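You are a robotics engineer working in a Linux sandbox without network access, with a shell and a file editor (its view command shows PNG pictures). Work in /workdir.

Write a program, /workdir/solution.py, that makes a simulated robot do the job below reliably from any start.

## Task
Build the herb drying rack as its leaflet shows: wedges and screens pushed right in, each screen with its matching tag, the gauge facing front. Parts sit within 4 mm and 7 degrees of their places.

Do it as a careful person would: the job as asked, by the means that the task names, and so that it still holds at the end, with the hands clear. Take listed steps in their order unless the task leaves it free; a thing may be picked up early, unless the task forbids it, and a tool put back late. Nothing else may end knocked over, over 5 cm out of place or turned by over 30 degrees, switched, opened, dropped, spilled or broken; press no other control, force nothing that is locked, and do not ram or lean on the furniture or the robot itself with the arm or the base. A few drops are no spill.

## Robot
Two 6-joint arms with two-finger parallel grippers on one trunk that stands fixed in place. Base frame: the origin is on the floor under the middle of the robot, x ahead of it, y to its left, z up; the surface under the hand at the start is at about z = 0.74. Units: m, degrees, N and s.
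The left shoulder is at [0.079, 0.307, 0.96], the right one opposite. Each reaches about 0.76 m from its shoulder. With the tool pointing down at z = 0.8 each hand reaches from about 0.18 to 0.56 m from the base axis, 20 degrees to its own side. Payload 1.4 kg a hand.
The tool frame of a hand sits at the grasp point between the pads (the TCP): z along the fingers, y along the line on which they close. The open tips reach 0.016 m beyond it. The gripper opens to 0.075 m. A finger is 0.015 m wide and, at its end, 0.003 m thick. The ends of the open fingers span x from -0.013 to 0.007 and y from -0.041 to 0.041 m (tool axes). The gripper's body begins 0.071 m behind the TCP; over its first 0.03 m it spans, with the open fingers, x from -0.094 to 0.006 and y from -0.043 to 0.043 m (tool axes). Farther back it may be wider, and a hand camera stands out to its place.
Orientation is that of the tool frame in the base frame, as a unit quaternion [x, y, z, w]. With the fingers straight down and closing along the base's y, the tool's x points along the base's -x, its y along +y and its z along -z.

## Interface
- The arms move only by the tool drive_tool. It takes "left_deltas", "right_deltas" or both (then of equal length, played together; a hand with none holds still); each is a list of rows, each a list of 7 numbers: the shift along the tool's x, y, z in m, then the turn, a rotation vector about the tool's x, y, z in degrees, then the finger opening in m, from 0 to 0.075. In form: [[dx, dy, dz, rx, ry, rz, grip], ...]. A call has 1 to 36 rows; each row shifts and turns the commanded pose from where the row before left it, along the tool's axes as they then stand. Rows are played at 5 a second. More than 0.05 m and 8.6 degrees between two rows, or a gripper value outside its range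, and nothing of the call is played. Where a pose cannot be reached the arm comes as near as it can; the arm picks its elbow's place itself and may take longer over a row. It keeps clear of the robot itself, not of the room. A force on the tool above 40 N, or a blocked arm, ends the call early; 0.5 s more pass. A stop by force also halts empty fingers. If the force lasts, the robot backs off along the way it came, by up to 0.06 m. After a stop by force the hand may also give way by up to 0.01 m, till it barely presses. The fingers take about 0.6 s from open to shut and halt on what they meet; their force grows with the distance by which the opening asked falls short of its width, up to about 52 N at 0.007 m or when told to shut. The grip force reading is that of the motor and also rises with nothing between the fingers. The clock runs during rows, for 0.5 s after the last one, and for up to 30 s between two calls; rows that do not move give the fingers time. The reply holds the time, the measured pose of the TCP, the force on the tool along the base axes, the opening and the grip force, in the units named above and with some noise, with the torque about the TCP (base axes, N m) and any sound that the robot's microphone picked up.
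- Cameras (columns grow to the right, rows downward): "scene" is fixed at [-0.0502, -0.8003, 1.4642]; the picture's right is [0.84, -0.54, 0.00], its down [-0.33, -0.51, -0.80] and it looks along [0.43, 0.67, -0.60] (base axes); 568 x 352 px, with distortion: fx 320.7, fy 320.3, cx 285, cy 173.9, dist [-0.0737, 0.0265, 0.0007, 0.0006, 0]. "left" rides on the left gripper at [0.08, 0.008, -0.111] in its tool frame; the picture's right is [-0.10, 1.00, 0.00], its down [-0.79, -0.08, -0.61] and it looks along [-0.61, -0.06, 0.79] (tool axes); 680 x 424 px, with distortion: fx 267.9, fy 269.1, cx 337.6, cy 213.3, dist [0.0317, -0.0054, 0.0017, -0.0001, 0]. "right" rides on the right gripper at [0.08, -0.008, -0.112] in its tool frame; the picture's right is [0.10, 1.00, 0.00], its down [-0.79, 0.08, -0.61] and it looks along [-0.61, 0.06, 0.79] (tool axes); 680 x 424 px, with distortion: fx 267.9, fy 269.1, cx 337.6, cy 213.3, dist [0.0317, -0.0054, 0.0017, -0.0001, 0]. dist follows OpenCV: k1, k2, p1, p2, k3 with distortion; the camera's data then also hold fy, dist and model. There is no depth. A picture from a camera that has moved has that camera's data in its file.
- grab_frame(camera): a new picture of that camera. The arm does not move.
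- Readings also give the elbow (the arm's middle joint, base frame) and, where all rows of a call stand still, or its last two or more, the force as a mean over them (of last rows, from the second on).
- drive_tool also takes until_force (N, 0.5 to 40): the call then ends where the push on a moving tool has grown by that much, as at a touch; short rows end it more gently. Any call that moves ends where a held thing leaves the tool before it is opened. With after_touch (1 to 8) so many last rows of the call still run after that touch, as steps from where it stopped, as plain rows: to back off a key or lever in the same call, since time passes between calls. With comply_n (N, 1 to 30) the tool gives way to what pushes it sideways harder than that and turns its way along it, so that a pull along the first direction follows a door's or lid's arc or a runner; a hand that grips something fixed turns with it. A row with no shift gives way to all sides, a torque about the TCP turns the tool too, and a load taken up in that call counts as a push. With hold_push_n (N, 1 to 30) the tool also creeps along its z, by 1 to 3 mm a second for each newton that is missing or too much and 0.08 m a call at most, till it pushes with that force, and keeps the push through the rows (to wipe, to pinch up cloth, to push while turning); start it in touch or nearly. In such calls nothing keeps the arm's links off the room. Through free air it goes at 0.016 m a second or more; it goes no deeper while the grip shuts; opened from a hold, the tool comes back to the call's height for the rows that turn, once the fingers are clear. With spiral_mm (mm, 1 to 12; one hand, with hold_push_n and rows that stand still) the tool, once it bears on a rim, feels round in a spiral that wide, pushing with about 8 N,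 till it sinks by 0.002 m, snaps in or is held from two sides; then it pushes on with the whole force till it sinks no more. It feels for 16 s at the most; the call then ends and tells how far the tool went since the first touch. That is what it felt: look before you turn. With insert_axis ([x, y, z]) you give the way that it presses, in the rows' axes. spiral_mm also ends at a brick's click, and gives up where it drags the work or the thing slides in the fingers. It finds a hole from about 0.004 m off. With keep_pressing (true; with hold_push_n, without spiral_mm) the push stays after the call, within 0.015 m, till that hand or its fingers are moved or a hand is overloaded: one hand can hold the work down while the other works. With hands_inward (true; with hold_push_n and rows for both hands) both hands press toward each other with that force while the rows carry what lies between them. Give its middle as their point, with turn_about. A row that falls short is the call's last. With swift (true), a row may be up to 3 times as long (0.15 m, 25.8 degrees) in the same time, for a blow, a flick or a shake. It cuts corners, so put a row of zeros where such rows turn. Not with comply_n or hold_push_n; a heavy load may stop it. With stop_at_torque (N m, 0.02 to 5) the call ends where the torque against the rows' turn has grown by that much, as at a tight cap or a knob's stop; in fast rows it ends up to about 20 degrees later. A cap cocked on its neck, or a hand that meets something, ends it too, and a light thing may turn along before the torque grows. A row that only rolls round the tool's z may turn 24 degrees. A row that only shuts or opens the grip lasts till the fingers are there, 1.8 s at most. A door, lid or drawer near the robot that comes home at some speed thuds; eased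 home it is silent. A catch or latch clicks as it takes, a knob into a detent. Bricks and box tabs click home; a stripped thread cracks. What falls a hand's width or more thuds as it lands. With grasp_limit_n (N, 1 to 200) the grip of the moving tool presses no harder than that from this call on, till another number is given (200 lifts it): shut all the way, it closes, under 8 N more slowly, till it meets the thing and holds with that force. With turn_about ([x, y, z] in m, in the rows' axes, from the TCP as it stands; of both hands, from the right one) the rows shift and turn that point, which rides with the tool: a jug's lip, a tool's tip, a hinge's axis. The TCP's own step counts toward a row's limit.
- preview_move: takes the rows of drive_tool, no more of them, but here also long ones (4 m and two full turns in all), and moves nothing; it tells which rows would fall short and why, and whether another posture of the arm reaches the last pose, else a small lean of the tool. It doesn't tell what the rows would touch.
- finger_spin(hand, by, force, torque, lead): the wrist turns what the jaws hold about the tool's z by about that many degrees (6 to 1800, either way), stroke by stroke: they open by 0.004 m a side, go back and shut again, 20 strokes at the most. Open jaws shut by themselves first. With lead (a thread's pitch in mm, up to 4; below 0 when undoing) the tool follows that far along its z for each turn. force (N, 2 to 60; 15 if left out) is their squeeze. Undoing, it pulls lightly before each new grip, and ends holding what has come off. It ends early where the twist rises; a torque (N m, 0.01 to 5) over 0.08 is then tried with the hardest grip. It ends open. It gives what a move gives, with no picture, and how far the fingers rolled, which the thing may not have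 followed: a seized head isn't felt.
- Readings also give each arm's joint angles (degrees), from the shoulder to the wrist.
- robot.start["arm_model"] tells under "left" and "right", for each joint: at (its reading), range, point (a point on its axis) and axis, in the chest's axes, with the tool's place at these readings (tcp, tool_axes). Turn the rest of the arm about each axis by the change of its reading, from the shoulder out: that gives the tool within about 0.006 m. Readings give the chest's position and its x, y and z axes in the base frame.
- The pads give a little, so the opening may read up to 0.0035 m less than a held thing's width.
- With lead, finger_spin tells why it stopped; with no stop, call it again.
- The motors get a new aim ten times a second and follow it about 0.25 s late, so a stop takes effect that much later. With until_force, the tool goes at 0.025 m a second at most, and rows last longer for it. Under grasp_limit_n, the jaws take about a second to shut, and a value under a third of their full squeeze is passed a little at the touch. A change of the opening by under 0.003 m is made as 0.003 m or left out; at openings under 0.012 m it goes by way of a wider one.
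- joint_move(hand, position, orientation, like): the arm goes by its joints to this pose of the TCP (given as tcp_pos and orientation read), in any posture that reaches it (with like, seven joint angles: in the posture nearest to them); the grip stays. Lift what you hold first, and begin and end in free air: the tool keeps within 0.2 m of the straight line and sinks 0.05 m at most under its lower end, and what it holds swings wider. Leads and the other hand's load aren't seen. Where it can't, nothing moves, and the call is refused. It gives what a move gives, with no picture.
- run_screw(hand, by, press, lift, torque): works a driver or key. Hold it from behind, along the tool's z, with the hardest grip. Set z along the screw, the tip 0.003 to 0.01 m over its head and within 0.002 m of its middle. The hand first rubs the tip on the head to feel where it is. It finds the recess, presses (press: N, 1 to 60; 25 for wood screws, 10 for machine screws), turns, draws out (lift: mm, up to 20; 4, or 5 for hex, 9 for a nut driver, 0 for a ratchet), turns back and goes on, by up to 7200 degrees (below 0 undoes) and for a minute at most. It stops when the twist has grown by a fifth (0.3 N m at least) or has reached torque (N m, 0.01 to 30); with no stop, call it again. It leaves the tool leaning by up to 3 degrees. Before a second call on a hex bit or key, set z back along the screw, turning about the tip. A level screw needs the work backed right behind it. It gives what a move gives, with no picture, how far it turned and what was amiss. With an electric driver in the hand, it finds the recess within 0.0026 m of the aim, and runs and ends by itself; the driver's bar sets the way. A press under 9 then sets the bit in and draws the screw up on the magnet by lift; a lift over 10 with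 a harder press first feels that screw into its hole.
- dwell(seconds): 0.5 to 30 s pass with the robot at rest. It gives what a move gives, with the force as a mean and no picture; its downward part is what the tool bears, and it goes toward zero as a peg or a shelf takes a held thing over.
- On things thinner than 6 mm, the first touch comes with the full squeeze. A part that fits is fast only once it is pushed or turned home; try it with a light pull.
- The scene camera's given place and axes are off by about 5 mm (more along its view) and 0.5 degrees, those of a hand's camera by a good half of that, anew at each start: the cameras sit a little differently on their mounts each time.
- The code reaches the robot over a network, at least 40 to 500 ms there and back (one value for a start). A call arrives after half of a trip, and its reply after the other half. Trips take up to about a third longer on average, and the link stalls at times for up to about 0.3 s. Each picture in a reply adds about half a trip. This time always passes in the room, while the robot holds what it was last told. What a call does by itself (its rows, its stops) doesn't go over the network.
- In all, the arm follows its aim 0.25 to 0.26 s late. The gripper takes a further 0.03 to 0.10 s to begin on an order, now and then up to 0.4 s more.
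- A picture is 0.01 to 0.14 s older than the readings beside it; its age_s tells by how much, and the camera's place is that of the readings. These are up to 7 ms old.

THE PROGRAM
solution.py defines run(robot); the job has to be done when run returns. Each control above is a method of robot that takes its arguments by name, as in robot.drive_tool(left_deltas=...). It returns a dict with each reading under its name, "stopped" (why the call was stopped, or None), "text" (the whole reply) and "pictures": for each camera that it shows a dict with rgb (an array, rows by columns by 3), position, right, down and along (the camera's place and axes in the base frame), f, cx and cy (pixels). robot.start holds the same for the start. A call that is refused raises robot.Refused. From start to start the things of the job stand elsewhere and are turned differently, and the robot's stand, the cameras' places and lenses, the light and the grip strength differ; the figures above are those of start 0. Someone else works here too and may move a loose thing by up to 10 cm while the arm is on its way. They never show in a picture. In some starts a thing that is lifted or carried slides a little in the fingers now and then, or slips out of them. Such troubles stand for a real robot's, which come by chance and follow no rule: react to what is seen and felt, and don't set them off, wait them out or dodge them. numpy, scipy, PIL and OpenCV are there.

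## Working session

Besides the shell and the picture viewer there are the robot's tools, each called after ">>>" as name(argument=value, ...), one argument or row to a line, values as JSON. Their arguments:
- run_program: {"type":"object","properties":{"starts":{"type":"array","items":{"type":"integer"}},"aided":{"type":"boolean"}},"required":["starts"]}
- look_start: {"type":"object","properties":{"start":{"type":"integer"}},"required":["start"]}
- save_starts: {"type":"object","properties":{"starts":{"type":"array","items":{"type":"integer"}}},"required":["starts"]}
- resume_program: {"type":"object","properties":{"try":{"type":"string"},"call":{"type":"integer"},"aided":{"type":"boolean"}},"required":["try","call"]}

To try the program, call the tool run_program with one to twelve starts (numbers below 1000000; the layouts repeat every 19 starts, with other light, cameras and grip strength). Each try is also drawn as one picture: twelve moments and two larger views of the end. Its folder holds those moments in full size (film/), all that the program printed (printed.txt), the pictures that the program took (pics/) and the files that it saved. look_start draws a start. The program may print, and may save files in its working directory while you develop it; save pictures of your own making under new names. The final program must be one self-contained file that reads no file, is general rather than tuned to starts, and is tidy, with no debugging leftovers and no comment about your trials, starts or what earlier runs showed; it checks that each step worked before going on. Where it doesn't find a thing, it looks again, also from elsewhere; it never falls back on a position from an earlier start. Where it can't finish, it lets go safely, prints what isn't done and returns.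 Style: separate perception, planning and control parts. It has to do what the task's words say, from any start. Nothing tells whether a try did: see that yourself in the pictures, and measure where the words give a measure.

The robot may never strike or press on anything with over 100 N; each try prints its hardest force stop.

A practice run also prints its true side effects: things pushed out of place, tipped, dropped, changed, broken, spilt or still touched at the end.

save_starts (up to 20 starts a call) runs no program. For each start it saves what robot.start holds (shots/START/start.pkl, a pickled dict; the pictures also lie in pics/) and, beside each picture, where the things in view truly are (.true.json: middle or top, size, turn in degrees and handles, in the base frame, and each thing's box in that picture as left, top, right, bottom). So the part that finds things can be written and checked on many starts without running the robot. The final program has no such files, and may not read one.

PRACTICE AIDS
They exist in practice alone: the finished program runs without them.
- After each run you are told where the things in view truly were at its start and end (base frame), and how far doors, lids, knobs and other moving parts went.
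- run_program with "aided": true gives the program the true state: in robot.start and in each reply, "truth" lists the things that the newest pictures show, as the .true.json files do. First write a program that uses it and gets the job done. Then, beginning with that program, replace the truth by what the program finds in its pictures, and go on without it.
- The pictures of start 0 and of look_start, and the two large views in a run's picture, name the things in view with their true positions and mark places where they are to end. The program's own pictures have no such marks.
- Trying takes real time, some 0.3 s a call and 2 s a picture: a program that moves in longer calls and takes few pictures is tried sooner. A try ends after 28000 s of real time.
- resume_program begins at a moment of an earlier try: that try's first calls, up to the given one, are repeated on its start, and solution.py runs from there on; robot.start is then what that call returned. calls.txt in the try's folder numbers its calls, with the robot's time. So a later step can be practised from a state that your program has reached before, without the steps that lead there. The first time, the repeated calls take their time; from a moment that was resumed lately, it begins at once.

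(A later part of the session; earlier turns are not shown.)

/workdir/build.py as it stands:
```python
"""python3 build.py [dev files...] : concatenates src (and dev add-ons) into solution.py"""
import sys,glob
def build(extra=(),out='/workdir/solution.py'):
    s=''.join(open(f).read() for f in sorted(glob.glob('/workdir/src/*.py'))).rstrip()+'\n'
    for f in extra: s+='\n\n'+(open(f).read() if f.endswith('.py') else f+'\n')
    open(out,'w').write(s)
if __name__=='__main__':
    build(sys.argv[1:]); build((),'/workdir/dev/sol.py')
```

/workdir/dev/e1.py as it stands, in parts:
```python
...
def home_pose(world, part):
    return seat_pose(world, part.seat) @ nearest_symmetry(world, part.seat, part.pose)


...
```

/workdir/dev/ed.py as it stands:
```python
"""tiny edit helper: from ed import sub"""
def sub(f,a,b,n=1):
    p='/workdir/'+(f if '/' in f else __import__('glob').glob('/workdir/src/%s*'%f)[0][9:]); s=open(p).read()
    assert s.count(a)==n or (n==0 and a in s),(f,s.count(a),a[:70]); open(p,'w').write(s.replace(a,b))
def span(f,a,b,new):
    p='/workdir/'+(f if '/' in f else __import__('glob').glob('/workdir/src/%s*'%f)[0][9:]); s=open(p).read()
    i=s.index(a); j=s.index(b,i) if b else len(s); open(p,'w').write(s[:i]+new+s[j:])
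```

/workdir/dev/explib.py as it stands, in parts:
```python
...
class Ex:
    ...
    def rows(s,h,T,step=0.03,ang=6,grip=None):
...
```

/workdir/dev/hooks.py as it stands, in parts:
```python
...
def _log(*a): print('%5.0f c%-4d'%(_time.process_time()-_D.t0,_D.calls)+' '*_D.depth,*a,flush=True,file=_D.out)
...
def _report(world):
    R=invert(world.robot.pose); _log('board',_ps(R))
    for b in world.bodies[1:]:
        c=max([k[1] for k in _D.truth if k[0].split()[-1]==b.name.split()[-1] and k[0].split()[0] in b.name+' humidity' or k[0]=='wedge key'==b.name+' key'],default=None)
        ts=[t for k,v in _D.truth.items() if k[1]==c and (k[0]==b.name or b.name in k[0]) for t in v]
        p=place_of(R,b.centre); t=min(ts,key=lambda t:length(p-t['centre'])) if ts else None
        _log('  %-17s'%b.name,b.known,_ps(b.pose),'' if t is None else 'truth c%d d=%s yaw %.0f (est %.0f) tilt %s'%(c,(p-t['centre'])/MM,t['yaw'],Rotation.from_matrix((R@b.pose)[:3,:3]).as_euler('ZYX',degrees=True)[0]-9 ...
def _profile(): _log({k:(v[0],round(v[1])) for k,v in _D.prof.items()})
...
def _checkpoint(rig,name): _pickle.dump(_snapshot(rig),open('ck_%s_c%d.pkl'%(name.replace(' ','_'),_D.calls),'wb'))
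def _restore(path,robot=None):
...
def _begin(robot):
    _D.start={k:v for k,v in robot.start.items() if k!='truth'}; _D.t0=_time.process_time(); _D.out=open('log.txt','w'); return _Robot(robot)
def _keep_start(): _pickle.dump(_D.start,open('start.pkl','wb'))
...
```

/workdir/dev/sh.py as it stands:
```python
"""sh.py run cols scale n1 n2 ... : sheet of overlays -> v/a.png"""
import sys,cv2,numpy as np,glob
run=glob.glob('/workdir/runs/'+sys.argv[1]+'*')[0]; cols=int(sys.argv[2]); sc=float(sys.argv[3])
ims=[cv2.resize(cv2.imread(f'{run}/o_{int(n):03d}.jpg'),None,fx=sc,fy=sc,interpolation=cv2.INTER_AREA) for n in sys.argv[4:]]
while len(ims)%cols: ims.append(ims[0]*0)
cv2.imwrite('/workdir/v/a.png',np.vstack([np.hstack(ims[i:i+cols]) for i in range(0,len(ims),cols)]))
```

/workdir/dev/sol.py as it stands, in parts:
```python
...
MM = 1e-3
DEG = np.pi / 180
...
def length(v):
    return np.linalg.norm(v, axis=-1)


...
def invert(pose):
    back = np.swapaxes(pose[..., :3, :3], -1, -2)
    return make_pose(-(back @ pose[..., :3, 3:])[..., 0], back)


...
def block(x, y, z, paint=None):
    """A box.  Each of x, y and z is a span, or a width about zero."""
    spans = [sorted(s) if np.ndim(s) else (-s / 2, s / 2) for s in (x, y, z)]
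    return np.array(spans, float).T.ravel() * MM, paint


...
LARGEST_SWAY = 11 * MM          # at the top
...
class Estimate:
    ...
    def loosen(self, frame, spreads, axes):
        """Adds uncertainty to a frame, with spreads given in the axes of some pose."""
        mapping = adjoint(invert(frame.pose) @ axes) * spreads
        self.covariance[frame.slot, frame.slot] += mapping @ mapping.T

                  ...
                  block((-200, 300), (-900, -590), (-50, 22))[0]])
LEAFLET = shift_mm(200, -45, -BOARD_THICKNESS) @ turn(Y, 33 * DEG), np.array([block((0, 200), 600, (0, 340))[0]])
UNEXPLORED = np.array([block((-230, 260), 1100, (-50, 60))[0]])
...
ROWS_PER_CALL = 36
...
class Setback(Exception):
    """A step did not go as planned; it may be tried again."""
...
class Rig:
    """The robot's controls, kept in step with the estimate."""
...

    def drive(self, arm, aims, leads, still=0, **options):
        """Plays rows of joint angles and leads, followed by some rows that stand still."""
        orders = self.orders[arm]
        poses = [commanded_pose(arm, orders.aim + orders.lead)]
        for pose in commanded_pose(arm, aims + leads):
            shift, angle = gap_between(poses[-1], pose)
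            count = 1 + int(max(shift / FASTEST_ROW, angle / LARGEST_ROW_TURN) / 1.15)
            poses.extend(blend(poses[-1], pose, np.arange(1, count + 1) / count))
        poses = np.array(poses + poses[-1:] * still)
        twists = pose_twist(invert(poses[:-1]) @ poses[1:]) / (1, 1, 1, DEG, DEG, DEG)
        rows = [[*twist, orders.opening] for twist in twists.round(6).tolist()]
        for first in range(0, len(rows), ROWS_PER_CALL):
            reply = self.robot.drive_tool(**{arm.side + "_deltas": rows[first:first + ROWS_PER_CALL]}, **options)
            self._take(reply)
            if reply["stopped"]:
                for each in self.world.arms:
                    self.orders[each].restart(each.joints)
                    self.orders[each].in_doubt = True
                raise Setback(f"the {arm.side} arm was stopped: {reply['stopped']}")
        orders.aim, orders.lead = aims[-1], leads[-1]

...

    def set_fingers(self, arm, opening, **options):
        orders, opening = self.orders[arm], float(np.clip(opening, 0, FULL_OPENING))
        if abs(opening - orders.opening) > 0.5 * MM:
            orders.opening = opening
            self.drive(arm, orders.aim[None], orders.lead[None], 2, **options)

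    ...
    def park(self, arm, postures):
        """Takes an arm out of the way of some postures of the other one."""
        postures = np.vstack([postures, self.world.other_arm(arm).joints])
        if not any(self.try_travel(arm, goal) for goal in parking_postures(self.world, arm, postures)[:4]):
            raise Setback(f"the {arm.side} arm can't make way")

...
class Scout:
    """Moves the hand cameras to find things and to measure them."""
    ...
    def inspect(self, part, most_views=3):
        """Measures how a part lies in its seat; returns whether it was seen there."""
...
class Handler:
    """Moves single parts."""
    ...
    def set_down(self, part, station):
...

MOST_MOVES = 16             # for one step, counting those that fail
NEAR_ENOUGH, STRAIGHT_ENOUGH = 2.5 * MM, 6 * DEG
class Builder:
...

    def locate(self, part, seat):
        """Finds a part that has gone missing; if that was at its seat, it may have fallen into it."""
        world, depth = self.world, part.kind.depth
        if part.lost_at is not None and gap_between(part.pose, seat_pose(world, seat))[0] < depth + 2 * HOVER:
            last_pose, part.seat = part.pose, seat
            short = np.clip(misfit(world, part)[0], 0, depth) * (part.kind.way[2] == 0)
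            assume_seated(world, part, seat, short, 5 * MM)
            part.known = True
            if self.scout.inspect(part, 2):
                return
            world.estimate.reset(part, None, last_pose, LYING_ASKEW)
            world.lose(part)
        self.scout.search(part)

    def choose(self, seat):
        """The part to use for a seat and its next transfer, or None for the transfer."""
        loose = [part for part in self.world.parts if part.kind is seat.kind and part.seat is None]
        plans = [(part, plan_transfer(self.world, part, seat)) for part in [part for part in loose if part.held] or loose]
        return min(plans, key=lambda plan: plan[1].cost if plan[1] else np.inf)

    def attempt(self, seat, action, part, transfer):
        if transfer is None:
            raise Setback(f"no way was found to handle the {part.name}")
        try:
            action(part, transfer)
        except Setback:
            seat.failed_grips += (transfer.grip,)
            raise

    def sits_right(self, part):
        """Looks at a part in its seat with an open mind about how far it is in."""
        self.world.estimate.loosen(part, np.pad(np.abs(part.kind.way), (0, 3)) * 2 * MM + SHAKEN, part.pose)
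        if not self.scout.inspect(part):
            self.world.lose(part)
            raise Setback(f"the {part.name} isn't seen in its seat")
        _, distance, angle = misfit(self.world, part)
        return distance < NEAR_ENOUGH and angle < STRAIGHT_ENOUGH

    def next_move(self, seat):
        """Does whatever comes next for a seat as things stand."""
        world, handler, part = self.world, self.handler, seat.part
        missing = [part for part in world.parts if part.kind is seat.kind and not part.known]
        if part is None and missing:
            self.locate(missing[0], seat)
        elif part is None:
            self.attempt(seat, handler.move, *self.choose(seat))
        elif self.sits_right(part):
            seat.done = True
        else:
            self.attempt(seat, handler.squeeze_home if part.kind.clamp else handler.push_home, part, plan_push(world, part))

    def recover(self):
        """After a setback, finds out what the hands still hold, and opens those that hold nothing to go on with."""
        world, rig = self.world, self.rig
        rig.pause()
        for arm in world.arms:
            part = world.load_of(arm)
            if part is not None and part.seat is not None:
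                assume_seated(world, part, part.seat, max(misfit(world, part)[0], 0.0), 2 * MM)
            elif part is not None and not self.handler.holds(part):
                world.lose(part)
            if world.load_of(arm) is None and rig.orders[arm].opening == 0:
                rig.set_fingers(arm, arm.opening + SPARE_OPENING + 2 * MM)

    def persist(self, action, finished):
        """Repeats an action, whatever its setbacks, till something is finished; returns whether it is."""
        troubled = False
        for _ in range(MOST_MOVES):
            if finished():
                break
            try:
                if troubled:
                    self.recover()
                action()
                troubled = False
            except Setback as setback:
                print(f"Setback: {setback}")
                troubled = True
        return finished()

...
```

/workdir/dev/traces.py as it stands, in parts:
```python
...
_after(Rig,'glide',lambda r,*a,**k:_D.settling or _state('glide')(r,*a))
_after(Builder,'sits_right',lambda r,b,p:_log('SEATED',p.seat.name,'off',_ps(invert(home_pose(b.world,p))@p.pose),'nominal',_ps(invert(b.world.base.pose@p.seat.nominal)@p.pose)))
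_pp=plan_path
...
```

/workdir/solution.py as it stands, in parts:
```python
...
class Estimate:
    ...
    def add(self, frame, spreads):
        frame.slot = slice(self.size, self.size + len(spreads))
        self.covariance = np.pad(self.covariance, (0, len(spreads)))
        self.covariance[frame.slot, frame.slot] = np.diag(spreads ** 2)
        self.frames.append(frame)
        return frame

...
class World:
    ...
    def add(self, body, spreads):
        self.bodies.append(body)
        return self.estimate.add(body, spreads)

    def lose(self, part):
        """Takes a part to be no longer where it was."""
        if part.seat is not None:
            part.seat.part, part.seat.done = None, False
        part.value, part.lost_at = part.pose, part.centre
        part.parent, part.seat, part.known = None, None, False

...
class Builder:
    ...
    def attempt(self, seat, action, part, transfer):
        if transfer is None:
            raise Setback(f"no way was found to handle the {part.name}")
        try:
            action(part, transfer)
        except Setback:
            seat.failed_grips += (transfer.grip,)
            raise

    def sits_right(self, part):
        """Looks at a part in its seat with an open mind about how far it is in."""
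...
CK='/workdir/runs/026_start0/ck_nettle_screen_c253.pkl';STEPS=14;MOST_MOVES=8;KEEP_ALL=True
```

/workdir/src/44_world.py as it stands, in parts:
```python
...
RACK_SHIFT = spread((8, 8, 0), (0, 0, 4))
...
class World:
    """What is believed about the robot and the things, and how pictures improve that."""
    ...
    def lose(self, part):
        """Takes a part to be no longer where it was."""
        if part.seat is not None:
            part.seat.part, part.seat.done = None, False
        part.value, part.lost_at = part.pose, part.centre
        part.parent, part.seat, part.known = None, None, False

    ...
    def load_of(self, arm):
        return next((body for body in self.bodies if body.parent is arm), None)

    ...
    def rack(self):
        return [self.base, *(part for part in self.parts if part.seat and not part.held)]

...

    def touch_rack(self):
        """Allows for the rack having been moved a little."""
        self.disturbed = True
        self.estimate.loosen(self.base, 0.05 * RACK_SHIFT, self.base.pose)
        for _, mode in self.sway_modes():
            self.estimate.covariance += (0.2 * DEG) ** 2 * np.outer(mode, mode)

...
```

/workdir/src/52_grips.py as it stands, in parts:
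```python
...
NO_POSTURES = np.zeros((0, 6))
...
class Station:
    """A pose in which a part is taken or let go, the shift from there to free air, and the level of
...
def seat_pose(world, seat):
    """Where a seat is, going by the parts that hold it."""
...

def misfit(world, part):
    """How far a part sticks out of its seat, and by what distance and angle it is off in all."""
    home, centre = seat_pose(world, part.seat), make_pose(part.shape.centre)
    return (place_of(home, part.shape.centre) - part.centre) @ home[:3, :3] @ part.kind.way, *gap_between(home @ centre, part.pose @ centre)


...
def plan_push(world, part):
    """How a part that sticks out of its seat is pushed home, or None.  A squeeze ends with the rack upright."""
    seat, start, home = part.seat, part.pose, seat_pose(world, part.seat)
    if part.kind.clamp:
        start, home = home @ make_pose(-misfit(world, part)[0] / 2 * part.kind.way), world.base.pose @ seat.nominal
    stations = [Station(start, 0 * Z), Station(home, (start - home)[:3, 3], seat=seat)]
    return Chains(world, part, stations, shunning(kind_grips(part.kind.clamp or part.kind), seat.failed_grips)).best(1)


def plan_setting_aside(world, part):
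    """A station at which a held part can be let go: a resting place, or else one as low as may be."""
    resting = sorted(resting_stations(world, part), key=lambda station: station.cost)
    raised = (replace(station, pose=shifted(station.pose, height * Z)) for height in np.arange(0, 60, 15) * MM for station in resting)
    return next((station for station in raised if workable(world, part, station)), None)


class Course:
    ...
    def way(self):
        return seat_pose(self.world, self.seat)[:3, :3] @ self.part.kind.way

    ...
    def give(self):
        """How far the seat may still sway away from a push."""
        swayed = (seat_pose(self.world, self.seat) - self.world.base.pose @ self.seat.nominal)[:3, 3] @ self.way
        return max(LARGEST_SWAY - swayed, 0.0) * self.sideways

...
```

View /workdir/start0/pics/000_scene.png

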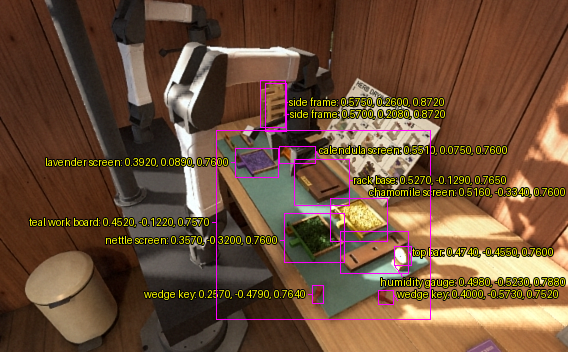

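```bash
cd /workdir/dev && cat > e2.py <<'E'
from ed import *
sub('52',"Station(home, (start - home)[:3, 3], seat=seat)]","Station(home, (start - home)[:3, 3], seat=seat, attitude=np.eye(4))]")
sub('50',"np.array([block((0, 200), 600, (0, 340))[0]])","np.array([block((0, 200), (-850, 300), (0, 340))[0]])")
sub('60','''            reply = self.robot.drive_tool(**{arm.side + "_deltas": rows[first:first + ROWS_PER_CALL]}, **options)
''','''            try:
                reply = self.robot.drive_tool(**{arm.side + "_deltas": rows[first:first + ROWS_PER_CALL]})
            except self.robot.Refused as refusal:
                reply = {"stopped": f"refused, {refusal}"}
''')
sub('60',"def drive(self, arm, aims, leads, still=0, **options):","def drive(self, arm, aims, leads, still=0):")
sub('60',"def set_fingers(self, arm, opening, **options):","def set_fingers(self, arm, opening):")
sub('60',"orders.lead[None], 2, **options)","orders.lead[None], 2)")
span('78',"MOST_MOVES = 16","    def locate",'''MOST_MOVES = 30             # for one step, counting looks and moves that fail
MOST_ROUNDS = 4
NEAR_ENOUGH, STRAIGHT_ENOUGH = 2.5 * MM, 6 * DEG


class Builder:
    """Goes through the steps, checks each, and deals with setbacks."""

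    def __init__(self, rig):
        self.rig, self.world, self.scout = rig, rig.world, Scout(rig)
        self.handler = Handler(self.scout)
        self.attempts, self.troubled = 0, False

''')
sub('78','''        try:
            action(part, transfer)
''','''        self.attempts += 1
        try:
            action(part, transfer)
''')
span('78',"    def sits_right","    def recover",'''    def sits_right(self, part):
        """Looks at a part in its seat with an open mind about how far it is in.  A wedge also tells
        whether the rack stands upright."""
        world = self.world
        world.doubt_seating(part, 2 * MM)
        if not self.scout.inspect(part):
            world.lose(part)
            raise Setback(f"the {part.name} isn't seen in its seat")
        _, distance, angle = misfit(world, part)
        leaning = length(sway_at(world, part.seat)) if part.kind.clamp else 0.0
        return max(distance, leaning) < NEAR_ENOUGH and angle < STRAIGHT_ENOUGH

    def next_move(self):
        """Does whatever comes next for the first step that isn't done."""
        world, handler = self.world, self.handler
        seat = next(seat for seat in world.seats if not seat.done)
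        part, missing = seat.part, [part for part in world.parts if part.kind is seat.kind and not part.known]
        if part is None and missing:
            self.locate(missing[0], seat)
        elif part is None:
            self.attempt(seat, handler.move, *self.choose(seat))
        elif self.sits_right(part):
            seat.done = True
        else:
            self.attempt(seat, handler.squeeze_home if part.kind.clamp else handler.push_home, part, plan_push(world, part))

''')
span('78',"    def persist",None,'''    def persist(self, action, finished, most_moves=MOST_MOVES):
        """Repeats an action, whatever its setbacks, till something is finished; returns whether it is."""
        for _ in range(most_moves):
            if finished():
                break
            try:
                if self.troubled:
                    self.recover()
                action()
                self.troubled = False
            except Setback as setback:
                print(f"Setback: {setback}")
                self.troubled = True
        return finished()

    def go_through_steps(self):
        """Sees to the steps in their order, going back to any that comes into doubt; returns whether all are done."""
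        seats = self.world.seats
        for seat in seats:
            seat.done = False
        return all(self.persist(self.next_move, lambda: all(seat.done for seat in seats[:index + 1])) for index in range(len(seats)))

    def build(self):
        """Builds the rack, and then goes over it till a whole round finds nothing to put right."""
        if self.persist(self.scout.survey, lambda: not self.world.searching, 4):
            for _ in range(MOST_ROUNDS):
                attempts = self.attempts
                if not self.go_through_steps() or self.attempts == attempts:
                    break

    def clear_hand(self, arm):
        part = self.world.load_of(arm)
        if part is not None:
            station = plan_setting_aside(self.world, part)
            if station is None:
                raise Setback(f"there is no place for the {part.name}")
            self.handler.set_down(part, station)
        self.rig.park(arm, NO_POSTURES)

    def clear_hands(self):
        """Puts down what is still held, and raises the hands away from the work."""
        waiting = list(self.world.arms)

        def clear_next():
            waiting.reverse()
            self.clear_hand(waiting[-1])
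            waiting.pop()

        return self.persist(clear_next, lambda: not waiting, 8)


def run(robot):
    builder = Builder(Rig(robot, World(robot.start)))
    builder.build()
    undone = [seat.name for seat in builder.world.seats if not seat.done] + ["clearing the hands"] * (not builder.clear_hands())
    print("Not done, or not seen to be right: " + ", ".join(undone) if undone else "The rack is built.")
''')
sub('52','''def misfit(world, part):''','''def sway_at(world, seat):
    """How far the leaning of the rack has shifted a seat."""
    return (seat_pose(world, seat) - world.base.pose @ seat.nominal)[:3, 3]


def misfit(world, part):''')
sub('52','''        swayed = (seat_pose(self.world, self.seat) - self.world.base.pose @ self.seat.nominal)[:3, 3] @ self.way
        return max(LARGEST_SWAY - swayed, 0.0) * self.sideways''','''        return max(LARGEST_SWAY - sway_at(self.world, self.seat) @ self.way, 0.0) * self.sideways''')
sub('44','''    def touch_rack(self):
        """Allows for the rack having been moved a little."""
        self.disturbed = True
        self.estimate.loosen(self.base, 0.05 * RACK_SHIFT, self.base.pose)
''','''    def doubt_seating(self, part, distance):
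        """Allows for a part having moved in its seat, above all along its way."""
        self.estimate.loosen(part, distance * np.pad(np.abs(part.kind.way) + 0.1, (0, 3), constant_values=1.3), part.pose)

    def touch_rack(self):
        """Allows for the rack, and what slides in it, having been moved a little."""
        self.disturbed = True
        self.estimate.loosen(self.base, 0.05 * RACK_SHIFT, self.base.pose)
        for part in self.rack[1:]:
            self.doubt_seating(part, 0.5 * MM * (part.kind.way[2] == 0))
''')
sub('dev/traces.py',"invert(home_pose(b.world,p))","invert(seat_pose(b.world,p.seat))")
E
PYTHONPATH=. python3 e2.py; grep -n "SHAKEN" ../src/*.py | cut -c1-140; cat ../src/46_find.py
```

```text
../src/74_handle.py:7:SHAKEN = spread(0.2, 0.15)
../src/74_handle.py:30:        self.world.estimate.loosen(part, SHAKEN if part.parent else NUDGED, make_pose(part.centre))
../src/74_handle.py:78:            world.estimate.loosen(holder, SHAKEN, holder.pose)
# ==================================================================================================
# Perception: finding parts that lie about
# ==================================================================================================

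TABLE_LEVEL = -BOARD_THICKNESS * MM
WORK_AREA = np.array([[-260, -600], [260, 520]]) * MM
LYING_FLAT = spread((2, 2, 0.15), (0.2, 0.2, 3))
LYING_ASKEW = spread(2, 4)
IN_HOLDER = spread((0.8, 0.8, 0.4), (0.3, 0.3, 1))
PICTURES_PER_POSE = 4


class Ground:
    """The heights of all that a loose part could lie on, as far as it begins below a ceiling."""
    CELL = 2 * MM

    def __init__(self, world, part, ceiling=0.0):
        self.origin = WORK_AREA[0] - 0.15
        self.heights = np.full(((WORK_AREA[1] + 0.15 - self.origin) / self.CELL).astype(int), TABLE_LEVEL, np.float32)
        solids = [transform(body.pose, box_corners(box)) for body in world.bodies for box in body.shape.boxes
                  if body.known and body is not part and not body.held]
        for corners in sorted(solids, key=lambda corners: corners[:, 2].max()):
            if corners[:, 2].min() < max(ceiling, 30 * MM):
                outline = np.rint((corners[:, :2] - self.origin) / self.CELL).astype(np.int32)[:, ::-1]
                cv2.fillConvexPoly(self.heights, cv2.convexHull(outline), float(corners[:, 2].max()))
        self.heights = cv2.erode(self.heights, np.ones((3, 3)))

    def under(self, points):
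        cells = np.clip(np.rint((points[..., :2] - self.origin) / self.CELL).astype(int), 0, np.array(self.heights.shape) - 1)
        return self.heights[cells[..., 0], cells[..., 1]]

    def dropped(self, points, poses):
        """The poses, raised or lowered till one of some points on them touches."""
        points = applied(poses[:, :3], np.pad(points, ((0, 0), (0, 1)), constant_values=1))
        return shifted(poses, (self.under(points) - points[..., 2]).max(-1)[..., None] * Z)


def area_grid(spacing):
    return np.stack(np.meshgrid(*(np.arange(low, high, spacing) for low, high in WORK_AREA.T)), -1).reshape(-1, 2)


def near_board(world, places):
    return (np.abs(places) < world.board.shape.bounds[0, 3:5] + 40 * MM).all(1)


def colour_map(shape, pictures, places, ground):
    """How much some pictures show a shape's paints over places on the ground."""
    levels = [place_of(pose, shape.mass_centre)[2] for pose, _ in shape.rests]
    results, paints = [], np.unique(shape.sketch[1][0].labels)
    for level in (min(levels), min(max(levels), 30 * MM)):
        points = np.column_stack([places, ground.under(places) + level])
        totals, counts = np.zeros(len(places)), np.ones(len(places))
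        for picture in pictures:
            local = transform(invert(picture.pose), points)
            totals += np.max([picture.paint_evidence(paint, local, 2, shape.small) for paint in paints], 0)
            counts += picture.shows(points)
        results.append(totals / counts)
    return np.max(results, 0)


def view_scores(shape, poses, pictures, sigma):
    """How well a shape at many poses explains the pictures that show each pose best."""
    centres = place_of(poses, shape.centre)
    weights = np.array([p.shows(centres) * np.minimum(0.25 / length(centres - p.pose[:3, 3]), 1) ** 2 for p in pictures])
    weights[weights < np.sort(weights, 0)[-min(len(pictures), PICTURES_PER_POSE)]] = 0
    scores = np.zeros(len(poses))
    for picture, weight in zip(pictures, weights):
        if weight.any():
            scores[weight > 0] += weight[weight > 0] * match_scores(shape, poses[weight > 0], picture, sigma)
    return scores / (weights.sum(0) + 0.35)


def lying_places(world, part, pictures, near=None, reach=0.15):
    """Poses in which a part might lie, best first, each with its score and the spread to give it.
    The search covers the whole work area, or the reach around and below a point.  A part that has gone
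    missing may have fallen, and so lie in more ways than one that was laid out."""
    shape, rng, fallen = part.shape, world.rng, part.lost_at is not None
    ground = Ground(world, part, 0.0 if near is None else near[2])
    twins = np.array([other.centre for other in world.parts if other.kind is part.kind and other.known]).reshape(-1, 3)
    ways = [(pose, steady) for pose, steady in shape.rests if pose[2, 2] > 0.99 or fallen or not part.kind.level]
    rests, supports = np.array([pose for pose, _ in ways]), shape.probes[:90]
    likelihoods = np.array([steady + 20 * DEG * shape.small + 40 * DEG * (pose[2, 2] > 0.99) for pose, steady in ways])
    large, places = not shape.small, area_grid(5 * MM)
    if near is not None:
        places = places[np.argsort(length(places - near[:2]))[:int(np.pi * (reach / (5 * MM)) ** 2)]]
    odds = np.exp((4 if large else 6) * colour_map(shape, pictures, places, ground))
    odds *= np.where(ground.under(places) > 1 * MM, 0.7 if fallen else 0.1, 1) * np.where(near_board(world, places), 1, 0.2)
    count = min(16000, 3000 + 12 * len(places)) if large else min(30000, 16000 + 6 * len(places))
    samples = np.column_stack([places[rng.choice(len(places), count, p=odds / odds.sum())] + rng.normal(0, 3 * MM, (count, 2)),
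                               rng.normal(0, DEG, (count, 2)) * rng.choice([0, 0, 4, 10 * fallen] if large else [0, 0, 18], (count, 1)),
                               rng.uniform(-np.pi, np.pi, count),
                               rng.choice(len(rests), count, p=likelihoods / likelihoods.sum())])

    def poses_of(rows, lean=1):
        upright = turn(Z, rows[:, 4]) @ rests[np.rint(rows[:, 5]).astype(int)]
        leaning = turn(X, lean * rows[:, 2]) @ turn(Y, lean * rows[:, 3]) @ upright
        return ground.dropped(supports, shifted(leaning, np.pad(rows[:, :2], ((0, 0), (0, 1)))))

    def score(rows, sigma):
        poses = poses_of(rows)
        raised = place_of(poses, shape.mass_centre)[:, 2] - rests[np.rint(rows[:, 5]).astype(int), 2] @ [*shape.mass_centre, 1]
        taken = (length((place_of(poses, shape.centre)[:, None] - twins) * (1, 1, 0.5)) < 22 * MM).any(1)
        return (view_scores(shape, poses, pictures, sigma) - taken - (0.04 if fallen else 0.12) * (raised > 6 * MM)
                - 0.08 * length(rows[:, 2:4]))

    widths = np.array([15 * MM, 15 * MM, 2 * DEG, 2 * DEG, 12 * DEG, 1e-6] if large else
                      [7 * MM, 7 * MM, 6 * DEG, 6 * DEG, 25 * DEG, 1e-6])
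    sigmas = [8, 8, 8, 4, 4, 4, 2, 2, 2, 2] if large else [4, 4, 2, 2, 2, 2, 1, 1, 1, 1]
    rows, scores = climb_peaks(score, samples, widths, sigmas, rng, 10 + count // 600)
    result = []
    for pose, flat, value in zip(poses_of(rows), poses_of(rows, 0), scores):
        under = ground.under(transform(flat, shape.mass_centre + 8 * MM * sphere_directions(12)))
        level = np.ptp(under) < 1 * MM and gap_between(pose, flat)[1] < 8 * DEG and gap_between(pose, flat)[0] < 6 * MM
        result.append((flat, value, LYING_FLAT) if level else (pose, value, LYING_ASKEW))
    for pose in HOLDER_POSES.get(part.name, ()):
        if near is None or length(pose[:2, 3] - near[:2]) < reach:
            result.append((pose, view_scores(shape, pose[None], pictures, 2)[0] + 0.1, IN_HOLDER))
    return sorted(result, key=lambda place: -place[1])


def distinct_places(places, count, distance, angle=np.pi):
    """The first few places of a list that differ from each other by a distance or an angle."""
    result = []
    for place in places:
        gaps = [gap_between(place[0], other[0]) for other in result]
        if len(result) < count and all(shift > distance or turned > angle for shift, turned in gaps):
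            result.append(place)
    return result


def best_place(world, part, close, others, near):
    """Lays a part where it best explains some close pictures of the ground near a point; returns that fit."""
    part.known = False
    places = distinct_places(lying_places(world, part, close + others, near, 35 * MM), 4, 4 * MM, 12 * DEG)
    scores = [world.lay_on(close, part, pose, spreads).score + 0.3 * score for pose, score, spreads in places]
    pose, _, spreads = places[np.argmax(scores)]
    return world.lay_on(close, part, pose, spreads)
```

```bash
cd /workdir/dev && cat > e3.py <<'E'
from ed import *
sub('44','''        """Takes a part to be no longer where it was."""
        if part.seat is not None:
''','''        """Takes a part, and all that it holds, to be no longer where it was."""
        for other in self.parts:
            if other.seat is not None and part.seat in other.seat.holders:
                self.lose(other)
        if part.seat is not None:
''')
sub('78','''            seat.failed_grips += (transfer.grip,)
''','''            seat.failed_grips += (transfer.grip,)
            for holder in seat.holders:
                holder.done = False
''')
E
PYTHONPATH=. python3 e3.py
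cat > run_steps.py <<'E'
class _Stop(Exception): pass
def run(robot):
    robot=_begin(robot)
    if CK: rig=_restore(CK,robot); world=rig.world
    else: world=World(robot.start); rig=Rig(robot,world)
    _keep_start(); b=Builder(rig); trusted={s for s in world.seats if s.done}; begun=set(trusted); nm=b.next_move; n0=len(begun)
    def next_move():
        seat=next(s for s in world.seats if not s.done)
        if seat in trusted: trusted.remove(seat); seat.done=True; return
        if seat not in begun:
            if len(begun)-n0>=STEPS: raise _Stop()
            if not begun: _report(world)
            begun.add(seat); _log('==== STEP',seat.name); _checkpoint(rig,'%02d'%world.seats.index(seat))
        nm()
    b.next_move=next_move; gt=b.go_through_steps
    def go(): r=gt(); _log('==== ROUND',r); _checkpoint(rig,'round'); return r
    b.go_through_steps=go
    try:
        b.build(); undone=[s.name for s in world.seats if not s.done]; ok=b.clear_hands(); print('UNDONE' if undone else 'BUILT',undone[:1],ok); _log('==== END',undone[:1],ok)
    except _Stop: _checkpoint(rig,'stop')
    except Exception: _log(_tb.format_exc()[-1500:]); print("CRASH")
    import resource; _report(world); _log('MEM',resource.getrusage(resource.RUSAGE_SELF).ru_maxrss//1024); _profile()
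E
cd ..; cat > db <<'E'
#!/bin/bash
# dev build: db [checkpoint] [extra settings]
cd /workdir; ck=None; [ -n "$1" ] && [ "$1" != - ] && ck="'$(ls /workdir/runs/$1)'"
python3 build.py dev/hooks.py dev/traces.py dev/run_steps.py "CK=$ck;STEPS=14;${2:-pass}" && tail -1 solution.py && python3 -c "import ast;ast.parse(open('/workdir/solution.py').read())"
E
chmod +x db; ./db; df -h /workdir | tail -1; du -sh runs
```

```text
CK=None;STEPS=14;pass
/dev/vda        252G  2.5G   79G   3% /
794M	runs
```

>>> run_program(
  starts=[1,2,3,6],
  aided=true,
)

```text
start 1: the program ran to its end; ended at 1257 s after 591 calls; force stops 0; side effects: none; picture: runs/029_start1/film.png
truly, at the start (base frame, m): side frame middle [0.495, 0.283, 0.872], turned -90.0 degrees; side frame middle [0.496, 0.231, 0.872], turned 90.0 degrees; top bar middle [0.398, -0.528, 0.76], turned 117.0 degrees; wedge key middle [0.217, -0.454, 0.747], turned -32.0 degrees; wedge key middle [0.279, -0.533, 0.764], turned 67.0 degrees; humidity gauge middle [0.486, -0.503, 0.788], turned -90.0 degrees; nettle screen middle [0.328, -0.313, 0.76], turned -90.0 degrees; nettle tag middle [0.291, 0.226, 0.771], turned -90.0 degrees; calendula screen middle [0.488, 0.097, 0.76], turned -90.0 degrees; calendula tag middle [0.29, 0.288, 0.771], turned -90.0 degrees; lavender screen middle [0.328, 0.097, 0.76], turned -90.0 degrees; lavender tag middle [0.361, 0.226, 0.771], turned -90.0 degrees; chamomile screen middle [0.488, -0.313, 0.76], turned -90.0 degrees; chamomile tag middle [0.36, 0.288, 0.771], turned -90.0 degrees; teal work board middle [0.406, -0.108, 0.757], turned -90.0 degrees; rack base middle [0.481, -0.108, 0.765], turned -90.0 degrees
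truly, at the end (base frame, m): side frame middle [0.482, -0.04, 0.876], turned -90.0 degrees; side frame middle [0.481, -0.179, 0.876], turned 90.0 degrees; top bar middle [0.482, -0.109, 0.964], turned -90.0 degrees; wedge key middle [0.217, -0.454, 0.747], turned -32.0 degrees; wedge key middle [0.479, -0.171, 0.987], turned 98.0 degrees; humidity gauge middle [0.486, -0.504, 0.788], turned -90.0 degrees; nettle screen middle [0.328, -0.314, 0.76], turned -90.0 degrees; calendula screen middle [0.488, 0.096, 0.76], turned -90.0 degrees; lavender screen middle [0.328, 0.096, 0.76], turned -90.0 degrees; chamomile screen middle [0.488, -0.314, 0.76], turned -90.0 degrees; teal work board middle [0.406, -0.109, 0.757], turned -90.0 degrees; rack base middle [0.481, -0.109, 0.765], turned -90.0 degrees
Setback: the right hand doesn't get to its place
Setback: the wedge isn't seen in its seat
Setback: the right hand doesn't get to its place
Setback: the wedge isn't seen in its seat
Setback: the right hand doesn't get to its place
Setback: the right hand doesn't get to its place
Setback: the right hand doesn't get to its place
Setback: the right hand doesn't get to its place
UNDONE ['right wedge'] True

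start 2: the program ran to its end; ended at 607 s after 279 calls; force stops 0; side effects: none; picture: runs/029_start2/film.png
truly, at the start (base frame, m): side frame middle [0.488, 0.34, 0.872], turned -85.0 degrees; side frame middle [0.493, 0.288, 0.872], turned 95.0 degrees; top bar middle [0.516, -0.381, 0.76], turned 5.0 degrees; wedge key middle [0.296, -0.387, 0.764], turned 51.0 degrees; wedge key middle [0.402, -0.463, 0.764], turned 6.0 degrees; humidity gauge middle [0.552, -0.443, 0.788], turned -85.0 degrees; nettle screen middle [0.377, -0.269, 0.76], turned -85.0 degrees; nettle tag middle [0.289, 0.264, 0.771], turned -85.0 degrees; calendula screen middle [0.498, 0.154, 0.76], turned -85.0 degrees; calendula tag middle [0.283, 0.326, 0.771], turned -85.0 degrees; lavender screen middle [0.338, 0.139, 0.76], turned -85.0 degrees; lavender tag middle [0.359, 0.271, 0.771], turned -85.0 degrees; chamomile screen middle [0.536, -0.254, 0.76], turned -85.0 degrees; chamomile tag middle [0.353, 0.333, 0.771], turned -85.0 degrees; teal work board middle [0.435, -0.058, 0.757], turned -85.0 degrees; rack base middle [0.51, -0.05, 0.765], turned -85.0 degrees
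truly, at the end (base frame, m): side frame middle [0.503, 0.019, 0.876], turned -85.0 degrees; side frame middle [0.517, -0.12, 0.876], turned 96.0 degrees; top bar middle [0.519, -0.381, 0.76], turned 5.0 degrees; wedge key middle [0.297, -0.387, 0.764], turned 52.0 degrees; wedge key middle [0.403, -0.463, 0.764], turned 6.0 degrees; humidity gauge middle [0.553, -0.443, 0.788], turned -85.0 degrees; nettle screen middle [0.377, -0.269, 0.76], turned -85.0 degrees; calendula screen middle [0.498, 0.154, 0.76], turned -85.0 degrees; lavender screen middle [0.339, 0.139, 0.76], turned -85.0 degrees; chamomile screen middle [0.537, -0.254, 0.76], turned -85.0 degrees; teal work board middle [0.435, -0.058, 0.757], turned -85.0 degrees; rack base middle [0.51, -0.05, 0.765], turned -85.0 degrees; plantain salve tin middle [0.419, -0.692, 0.749], turned -85.0 degrees
Setback: the right hand doesn't get to its place
Setback: the right hand doesn't get to its place
Setback: the right hand doesn't get to its place
Setback: the right hand doesn't get to its place
Setback: the right hand doesn't get to its place
Setback: the right hand doesn't get to its place
Setback: the right hand doesn't get to its place
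Setback: the right hand doesn't get to its place
Setback: the right hand doesn't get to its place
Setback: the right hand doesn't get to its place
UNDONE ['top bar'] True

start 3: the program ran to its end; ended at 1196 s after 495 calls; force stops 0; side effects: none; picture: runs/029_start3/film.png
truly, at the start (base frame, m): side frame middle [0.584, 0.355, 0.872], turned -90.0 degrees; side frame middle [0.584, 0.303, 0.872], turned 90.0 degrees; top bar middle [0.546, -0.366, 0.76], turned 0.0 degrees; wedge key middle [0.474, -0.067, 0.764], turned 81.0 degrees; wedge key middle [0.474, -0.452, 0.764], turned 31.0 degrees; humidity gauge middle [0.577, -0.431, 0.788], turned -90.0 degrees; nettle screen middle [0.419, -0.184, 0.76], turned -1.0 degrees; nettle tag middle [0.379, 0.298, 0.771], turned -90.0 degrees; calendula screen middle [0.577, 0.169, 0.76], turned -90.0 degrees; calendula tag middle [0.379, 0.36, 0.771], turned -90.0 degrees; lavender screen middle [0.417, 0.169, 0.76], turned -90.0 degrees; lavender tag middle [0.449, 0.298, 0.771], turned -90.0 degrees; chamomile screen middle [0.578, -0.241, 0.76], turned -90.0 degrees; chamomile tag middle [0.449, 0.36, 0.771], turned -90.0 degrees; plantain salve tin middle [0.423, -0.667, 0.749], turned -90.0 degrees; teal work board middle [0.495, -0.036, 0.757], turned -90.0 degrees
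truly, at the end (base frame, m): side frame middle [0.57, 0.035, 0.876], turned -89.0 degrees; side frame middle [0.571, -0.105, 0.876], turned 91.0 degrees; top bar middle [0.571, -0.035, 0.964], turned 91.0 degrees; wedge key middle [0.572, -0.107, 0.984], turned 91.0 degrees; wedge key middle [0.568, 0.027, 0.987], turned -100.0 degrees; humidity gauge middle [0.577, -0.43, 0.788], turned -90.0 degrees; nettle screen middle [0.419, -0.184, 0.76], turned -1.0 degrees; nettle tag middle [0.379, 0.298, 0.771], turned -90.0 degrees; calendula screen middle [0.577, 0.17, 0.76], turned -90.0 degrees; lavender screen middle [0.417, 0.169, 0.76], turned -90.0 degrees; lavender tag middle [0.449, 0.298, 0.771], turned -90.0 degrees; chamomile screen middle [0.578, -0.24, 0.76], turned -90.0 degrees; chamomile tag middle [0.449, 0.36, 0.771], turned -90.0 degrees; teal work board middle [0.495, -0.036, 0.757], turned -90.0 degrees; rack base middle [0.57, -0.035, 0.765], turned -90.0 degrees
Setback: the left hand doesn't get to its place
Setback: the wedge isn't seen in its seat
Setback: the left hand doesn't get to its place
Setback: the left hand doesn't get to its place
Setback: the left hand doesn't get to its place
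Setback: the wedge isn't seen in its seat
Setback: the wedge isn't seen in its seat
Setback: no way was found to handle the wedge
Setback: no way was found to handle the wedge
Setback: no way was found to handle the wedge
Setback: no way was found to handle the wedge
Setback: no way was found to handle the wedge
Setback: no way was found to handle the wedge
Setback: no way was found to handle the wedge
Setback: no way was found to handle the wedge
Setback: no way was found to handle the wedge
Setback: no way was found to handle the wedge
UNDONE ['left wedge'] True

start 6: the program ran to its end; ended at 557 s after 280 calls; force stops 0; side effects: none; picture: runs/029_start6/film.png
truly, at the start (base frame, m): side frame middle [0.525, 0.359, 0.872], turned -90.0 degrees; side frame middle [0.525, 0.307, 0.872], turned 90.0 degrees; top bar middle [0.488, -0.362, 0.76], turned 0.0 degrees; wedge key middle [0.282, -0.051, 0.764], turned -177.0 degrees; wedge key middle [0.363, -0.459, 0.764], turned -5.0 degrees; humidity gauge middle [0.519, -0.427, 0.788], turned -90.0 degrees; nettle screen middle [0.36, -0.238, 0.76], turned -90.0 degrees; nettle tag middle [0.32, 0.301, 0.771], turned -90.0 degrees; calendula screen middle [0.518, 0.173, 0.76], turned -90.0 degrees; calendula tag middle [0.32, 0.363, 0.771], turned -90.0 degrees; lavender screen middle [0.358, 0.172, 0.76], turned -90.0 degrees; lavender tag middle [0.39, 0.301, 0.771], turned -90.0 degrees; chamomile screen middle [0.52, -0.237, 0.76], turned -90.0 degrees; chamomile tag middle [0.39, 0.363, 0.771], turned -90.0 degrees; teal work board middle [0.437, -0.032, 0.757], turned -90.0 degrees; rack base middle [0.512, -0.032, 0.765], turned -90.0 degrees
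truly, at the end (base frame, m): side frame middle [0.511, 0.038, 0.876], turned -90.0 degrees; side frame middle [0.513, -0.102, 0.876], turned 90.0 degrees; top bar middle [0.493, -0.364, 0.76], turned 0.0 degrees; wedge key middle [0.282, -0.051, 0.764], turned -177.0 degrees; wedge key middle [0.364, -0.459, 0.764], turned -5.0 degrees; humidity gauge middle [0.519, -0.427, 0.788], turned -90.0 degrees; nettle screen middle [0.36, -0.238, 0.76], turned -90.0 degrees; nettle tag middle [0.32, 0.301, 0.771], turned -90.0 degrees; calendula screen middle [0.518, 0.173, 0.76], turned -90.0 degrees; calendula tag middle [0.32, 0.363, 0.771], turned -90.0 degrees; lavender screen middle [0.358, 0.172, 0.76], turned -90.0 degrees; lavender tag middle [0.39, 0.301, 0.771], turned -90.0 degrees; chamomile screen middle [0.52, -0.237, 0.76], turned -90.0 degrees; chamomile tag middle [0.39, 0.363, 0.771], turned -90.0 degrees; plantain salve tin middle [0.365, -0.663, 0.749], turned -90.0 degrees; teal work board middle [0.437, -0.032, 0.757], turned -90.0 degrees
Setback: the work board was not found
Setback: the right hand doesn't get to its place
Setback: the right hand doesn't get to its place
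Setback: the right hand doesn't get to its place
Setback: the right hand doesn't get to its place
Setback: the right hand doesn't get to its place
Setback: the right hand doesn't get to its place
Setback: the right hand doesn't get to its place
Setback: the right hand doesn't get to its place
Setback: the right hand doesn't get to its place
Setback: the right hand doesn't get to its place
UNDONE ['top bar'] True
```

```bash
cd /workdir; for s in 2 6; do echo "--- $s"; ./lb 029_start$s 150 | head -22; done; grep -a -A14 "STEP top bar" runs/029_start2/log.txt | cut -c1-170
```

```text
--- 2
c49 ==== STEP right frame
c49 plan side frame l8 c0.16 (78.9 336.7 196.3|0.1 -70.1 0.2) > (65.1 -71.7 199.9|0.0 -70.0 -0.0) short 0
c49 plan side frame l8 c2.07 (59.7 392.7 192.1|-0.3 -25.0 0.1) > (-129.7 189.9 196.9|-106.8 -47.3 43.7) short 0
c73 stir err [-0.2 0.1 -4.1] f [-0.1, -0.9, -0.8] rem 10.9/18 side [-0.7 1.7 0. -0.7 1.7 -0.1]
c81 SEATED right frame off (-0.4 -0.0 -0.0|-0.1 -0.1 -0.1) nominal (-0.4 -0.0 -0.0|-0.1 -0.1 -0.1)
c81 ==== STEP left frame
c81 plan side frame l8 c0.14 (80.5 392.6 199.7|-0.3 -50.1 0.1) > (66.0 71.9 203.6|-0.2 -50.0 0.2) short 0
c85 ERR side [ 3.9 0.5 -0.2] tilt 0/0
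c92 ERR side [ 5.1 -0. 0.6] tilt 1/0
c114 SEATED left frame off (0.3 -0.7 0.1|-0.0 0.1 0.0) nominal (0.3 -0.7 0.1|-0.0 0.1 0.0)
c114 ==== STEP top bar
c114 plan top bar r48 c2.60 (12.6 -330.1 18.3|-0.1 -50.2 0.3) > (-110.5 76.7 252.3|83.0 -50.0 -0.0) short 0
c117 ERR top b [-3.1 -0.4 -0. ] tilt 0/0
c126 !! Setback the right hand doesn't get to its place
c129 SEATED right frame off (-0.2 0.0 0.1|0.2 -0.3 -0.1) nominal (-0.2 0.0 0.1|0.2 -0.3 -0.1)
c131 SEATED left frame off (0.7 -0.4 -0.0|-0.1 0.2 -0.4) nominal (0.7 -0.4 -0.0|-0.1 0.2 -0.4)
c131 plan top bar r48 c2.27 (44.7 -330.2 22.0|-0.3 -19.9 0.3) > (-104.5 -18.4 22.0|111.6 -20.0 -0.0) short 0
c142 !! Setback the right hand doesn't get to its place
c145 SEATED right frame off (0.0 0.1 0.1|0.2 -0.2 -0.1) nominal (0.0 0.1 0.1|0.2 -0.2 -0.1)
c147 SEATED left frame off (1.3 -0.1 0.3|0.0 -0.1 -0.2) nominal (1.3 -0.1 0.3|0.0 -0.1 -0.2)
c147 plan top bar r48 c2.31 (-34.3 -329.7 22.9|-0.0 4.9 0.5) > (-18.8 -70.9 23.0|135.5 5.0 -0.0) short 0
c159 !! Setback the right hand doesn't get to its place
--- 6
c8 pic 4 right UNMATCHED 0.44 
c18 pic 8 right UNMATCHED 0.43 
c18 !! Setback the work board was not found
c60 ==== STEP right frame
c60 plan side frame l8 c0.15 (79.7 337.0 198.3|0.2 -60.1 -0.2) > (65.1 -72.2 201.6|-0.1 -60.0 -0.0) short 0
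c60 plan side frame l8 c2.07 (46.6 393.1 169.0|1.1 -85.1 -1.1) > (-79.3 35.1 275.4|-127.5 -5.7 79.1) short 0
c86 SEATED right frame off (0.1 -0.1 0.4|0.2 -0.2 1.0) nominal (0.1 -0.1 0.4|0.2 -0.2 1.0)
c86 ==== STEP left frame
c86 plan side frame l8 c0.14 (80.8 393.1 199.3|0.0 -50.2 -0.1) > (66.3 71.9 203.1|-0.1 -50.0 -0.2) short 0
c108 stir err [-0.5 1. 0.5] f [-2.0, 0.7, 1.4] rem 15.6/18 side [-1.3 1.3 -0.3 -1.3 1.3 -0. ]
c109 stir err [-0.9 1. -4. ] f [-0.9, 0.1, -0.7] rem 11.1/18 side [-1.7 2.2 -0.4 -1.7 1.8 -0. ]
c117 SEATED left frame off (0.1 0.2 0.2|0.2 0.2 0.3) nominal (0.1 0.2 0.2|0.2 0.2 0.3)
c117 ==== STEP top bar
c117 plan top bar r48 c0.96 (13.1 -329.9 18.2|-0.5 -50.0 0.7) > (74.8 -37.3 222.9|90.5 -49.9 -0.4) short 0
c129 !! Setback the right hand doesn't get to its place
c132 SEATED right frame off (0.6 0.3 -0.1|0.2 0.0 -0.0) nominal (0.6 0.3 -0.1|0.2 0.0 -0.0)
c134 SEATED left frame off (0.1 0.0 -0.1|-0.1 0.0 -0.1) nominal (0.1 0.0 -0.1|-0.1 0.0 -0.1)
c134 plan top bar r48 c1.23 (12.6 -330.1 18.3|-0.1 -49.9 0.2) > (75.6 -37.8 222.5|90.3 -50.0 -0.1) short 0
c145 !! Setback the right hand doesn't get to its place
c148 SEATED right frame off (0.7 0.4 -0.2|0.0 0.2 0.3) nominal (0.7 0.4 -0.2|0.0 0.2 0.3)
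c150 SEATED left frame off (0.1 0.1 0.0|-0.2 -0.2 0.0) nominal (0.1 0.1 0.0|-0.2 -0.2 0.0)
c150 plan top bar r48 c1.49 (12.6 -329.9 18.4|0.2 -49.9 -0.1) > (76.1 -37.9 222.4|90.0 -50.1 0.2) short 0
   36 c114  ==== STEP top bar
   45 c114  plan top bar r48 c2.60 (12.6 -330.1 18.3|-0.1 -50.2 0.3) > (-110.5 76.7 252.3|83.0 -50.0 -0.0) short 0
   45 c114  take top bar
   46 c117   pic 37 right OK 0.87 topb 1.01/0.6/904
   46 c117       ERR top b [-3.1 -0.4 -0. ] tilt 0/0
   46 c126   !! Setback the right hand doesn't get to its place
   46 c126  recover 
   46 c127  sits_right side frame
   47 c129   pic 38 left OK 0.67 sidf 0.56/0.6/2129
   47 c129   -> True
   47 c129  SEATED right frame off (-0.2 0.0 0.1|0.2 -0.3 -0.1) nominal (-0.2 0.0 0.1|0.2 -0.3 -0.1)
   47 c129  sits_right side frame
   48 c131   pic 39 left OK 0.61 sidf 0.53/0.5/1968
   48 c131   -> True
   48 c131  SEATED left frame off (0.7 -0.4 -0.0|-0.1 0.2 -0.4) nominal (0.7 -0.4 -0.0|-0.1 0.2 -0.4)
```

```bash
cd /workdir && python3 dev/sh.py 029_start2 1 1.0 37; sed -n '117,128p' runs/029_start2/calls.txt | cut -c1-400; grep -n "def bar_shape" -A12 src/20_shapes.py; grep -n "def board_shape" -A28 src/20_shapes.py; sed -n 1,155p src/30_arm.py | grep -n "FINGER\|PAD" | cut -c1-200
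```

```text
117 268.2 s grab_frame
118 271.6 s drive_tool
119 272.6 s drive_tool
120 273.6 s drive_tool
121 274.7 s drive_tool
122 275.6 s drive_tool
123 276.7 s drive_tool
124 277.7 s drive_tool
125 278.6 s drive_tool
126 279.6 s drive_tool
127 281.4 s dwell
128 287.1 s drive_tool
218:def bar_shape():
219-    slots = [block(32, about(side * FRAME_OFFSET, 10), 40) for side in (1, -1)]
220-    return Shape(hollowed(block(48, 196, (0, 16), "cherry"), *slots, block(11.8, 11.8, 40)))
221-
222-
223-def wedge_shape():
224-    """A wedge: the pin points along x, and ends in a bevel."""
225-    root, tip = (np.array([(x, -y, 0.3), (x, y, 0.3), (x, y, z), (x, -y, z)]) * MM for x, y, z in ((14.8, 3, 7.8), (18.5, 1.8, 5)))
226-    middle = np.array([12, 0, 4]) * MM
227-    bevel = [line_samples(start, end, unit(start + end - 2 * middle), 1000 + number, 1.5 * MM)
228-             for number, (start, end) in enumerate([*zip(root, tip), *zip(tip, np.roll(tip, 1, 0))])]
229-    return Shape([block((-18.1, -5.5), 13.3, (0.3, 23.6), "red"), block((-5.5, 14.8), 6, (0.3, 7.8), "red")],
230-                 spacing=1.5, bulk=[block((14.8, 18.5), 3.6, (0.3, 5))], round_edges=bevel)
194:def board_shape():
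195-    return Shape([block(330, 860, (-BOARD_THICKNESS, 0), "teal"),
196-                  block(about(90, 90), about(365, 90), (0, 22), "pine"),
197-                  block(about(-115, 20), about(365, 104), (0, 16), "pine"),
198-                  block(about(-45, 20), about(365, 104), (0, 16), "pine"),
199-                  block(about(80, 28), about(-395, 28), (0, 18), "pine")], spacing=5)
200-
201-
202-def base_shape():
203-    slots = [block(74, about(side * FRAME_OFFSET, 10.8), (6, 30)) for side in (1, -1)]
204-    return Shape(hollowed(block(120, 190, (0, BASE_TOP), "walnut"), *slots), spacing=3)
205-
206-
207-def frame_shape():
208-    """A side frame: the origin is under its foot, the runners point along y."""
209-    blocks = [block(100, 17.4, (0, 12), "pine"), block(100, 7.6, (164, 178), "pine"),
210-              block(70, 8, (-18, 0), "pine")]
211-    blocks += hollowed(block(30, 8, (178, 213), "pine"), block(7.6, 20, (193.5, 204.2)))
212-    blocks += [block((side * 34, side * 50), 7.6, (12, 164), "pine") for side in (1, -1)]
213-    for level in 16 + RUNNER_PITCH * np.arange(4):
214-        blocks += [block(92, (3.8, 13), (level, level + 6), "pine"), block(68, 7.6, (level, level + 15), "pine")]
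215-    return Shape(blocks, spacing=3)
216-
217-
218-def bar_shape():
219-    slots = [block(32, about(side * FRAME_OFFSET, 10), 40) for side in (1, -1)]
220-    return Shape(hollowed(block(48, 196, (0, 16), "cherry"), *slots, block(11.8, 11.8, 40)))
221-
222-
90:FINGER_SECTIONS = np.array([[16, -4, 2.5], [0, -19, 4.5], [-10, -28, 6.5], [-20, -38, 10], [-32, -50, 15.5],
92:FINGER_FRONT = 7 * MM
93:PAD_SPOTS = np.array([[-1, 0, 11], [-3, 0, 6], [-5, 0, 1]]) * MM
94:PAD = make_pose(PAD_SPOTS[1])
101:                     for x in (FINGER_FRONT, back) for y in (0, thickness)])
107:        back, thickness = (np.interp(-z, -FINGER_SECTIONS[:, 0], FINGER_SECTIONS[:, i]) for i in (1, 2))
108:        count = min(2 + int((FINGER_FRONT - back) / (6 * MM)), 7)
109:        points += [(x, y, z) for x in np.linspace(FINGER_FRONT, back, count) for y in (0, thickness)]
110:        points += [(x, thickness / 2, z) for x in (FINGER_FRONT, back) if thickness > 8 * MM]
114:FINGER_POINTS = finger_points()
115:FINGER_HULLS = [finger_corners(FINGER_SECTIONS[:4]), finger_corners(FINGER_SECTIONS[3:6]),
116:                finger_corners(FINGER_SECTIONS[5:])]
```

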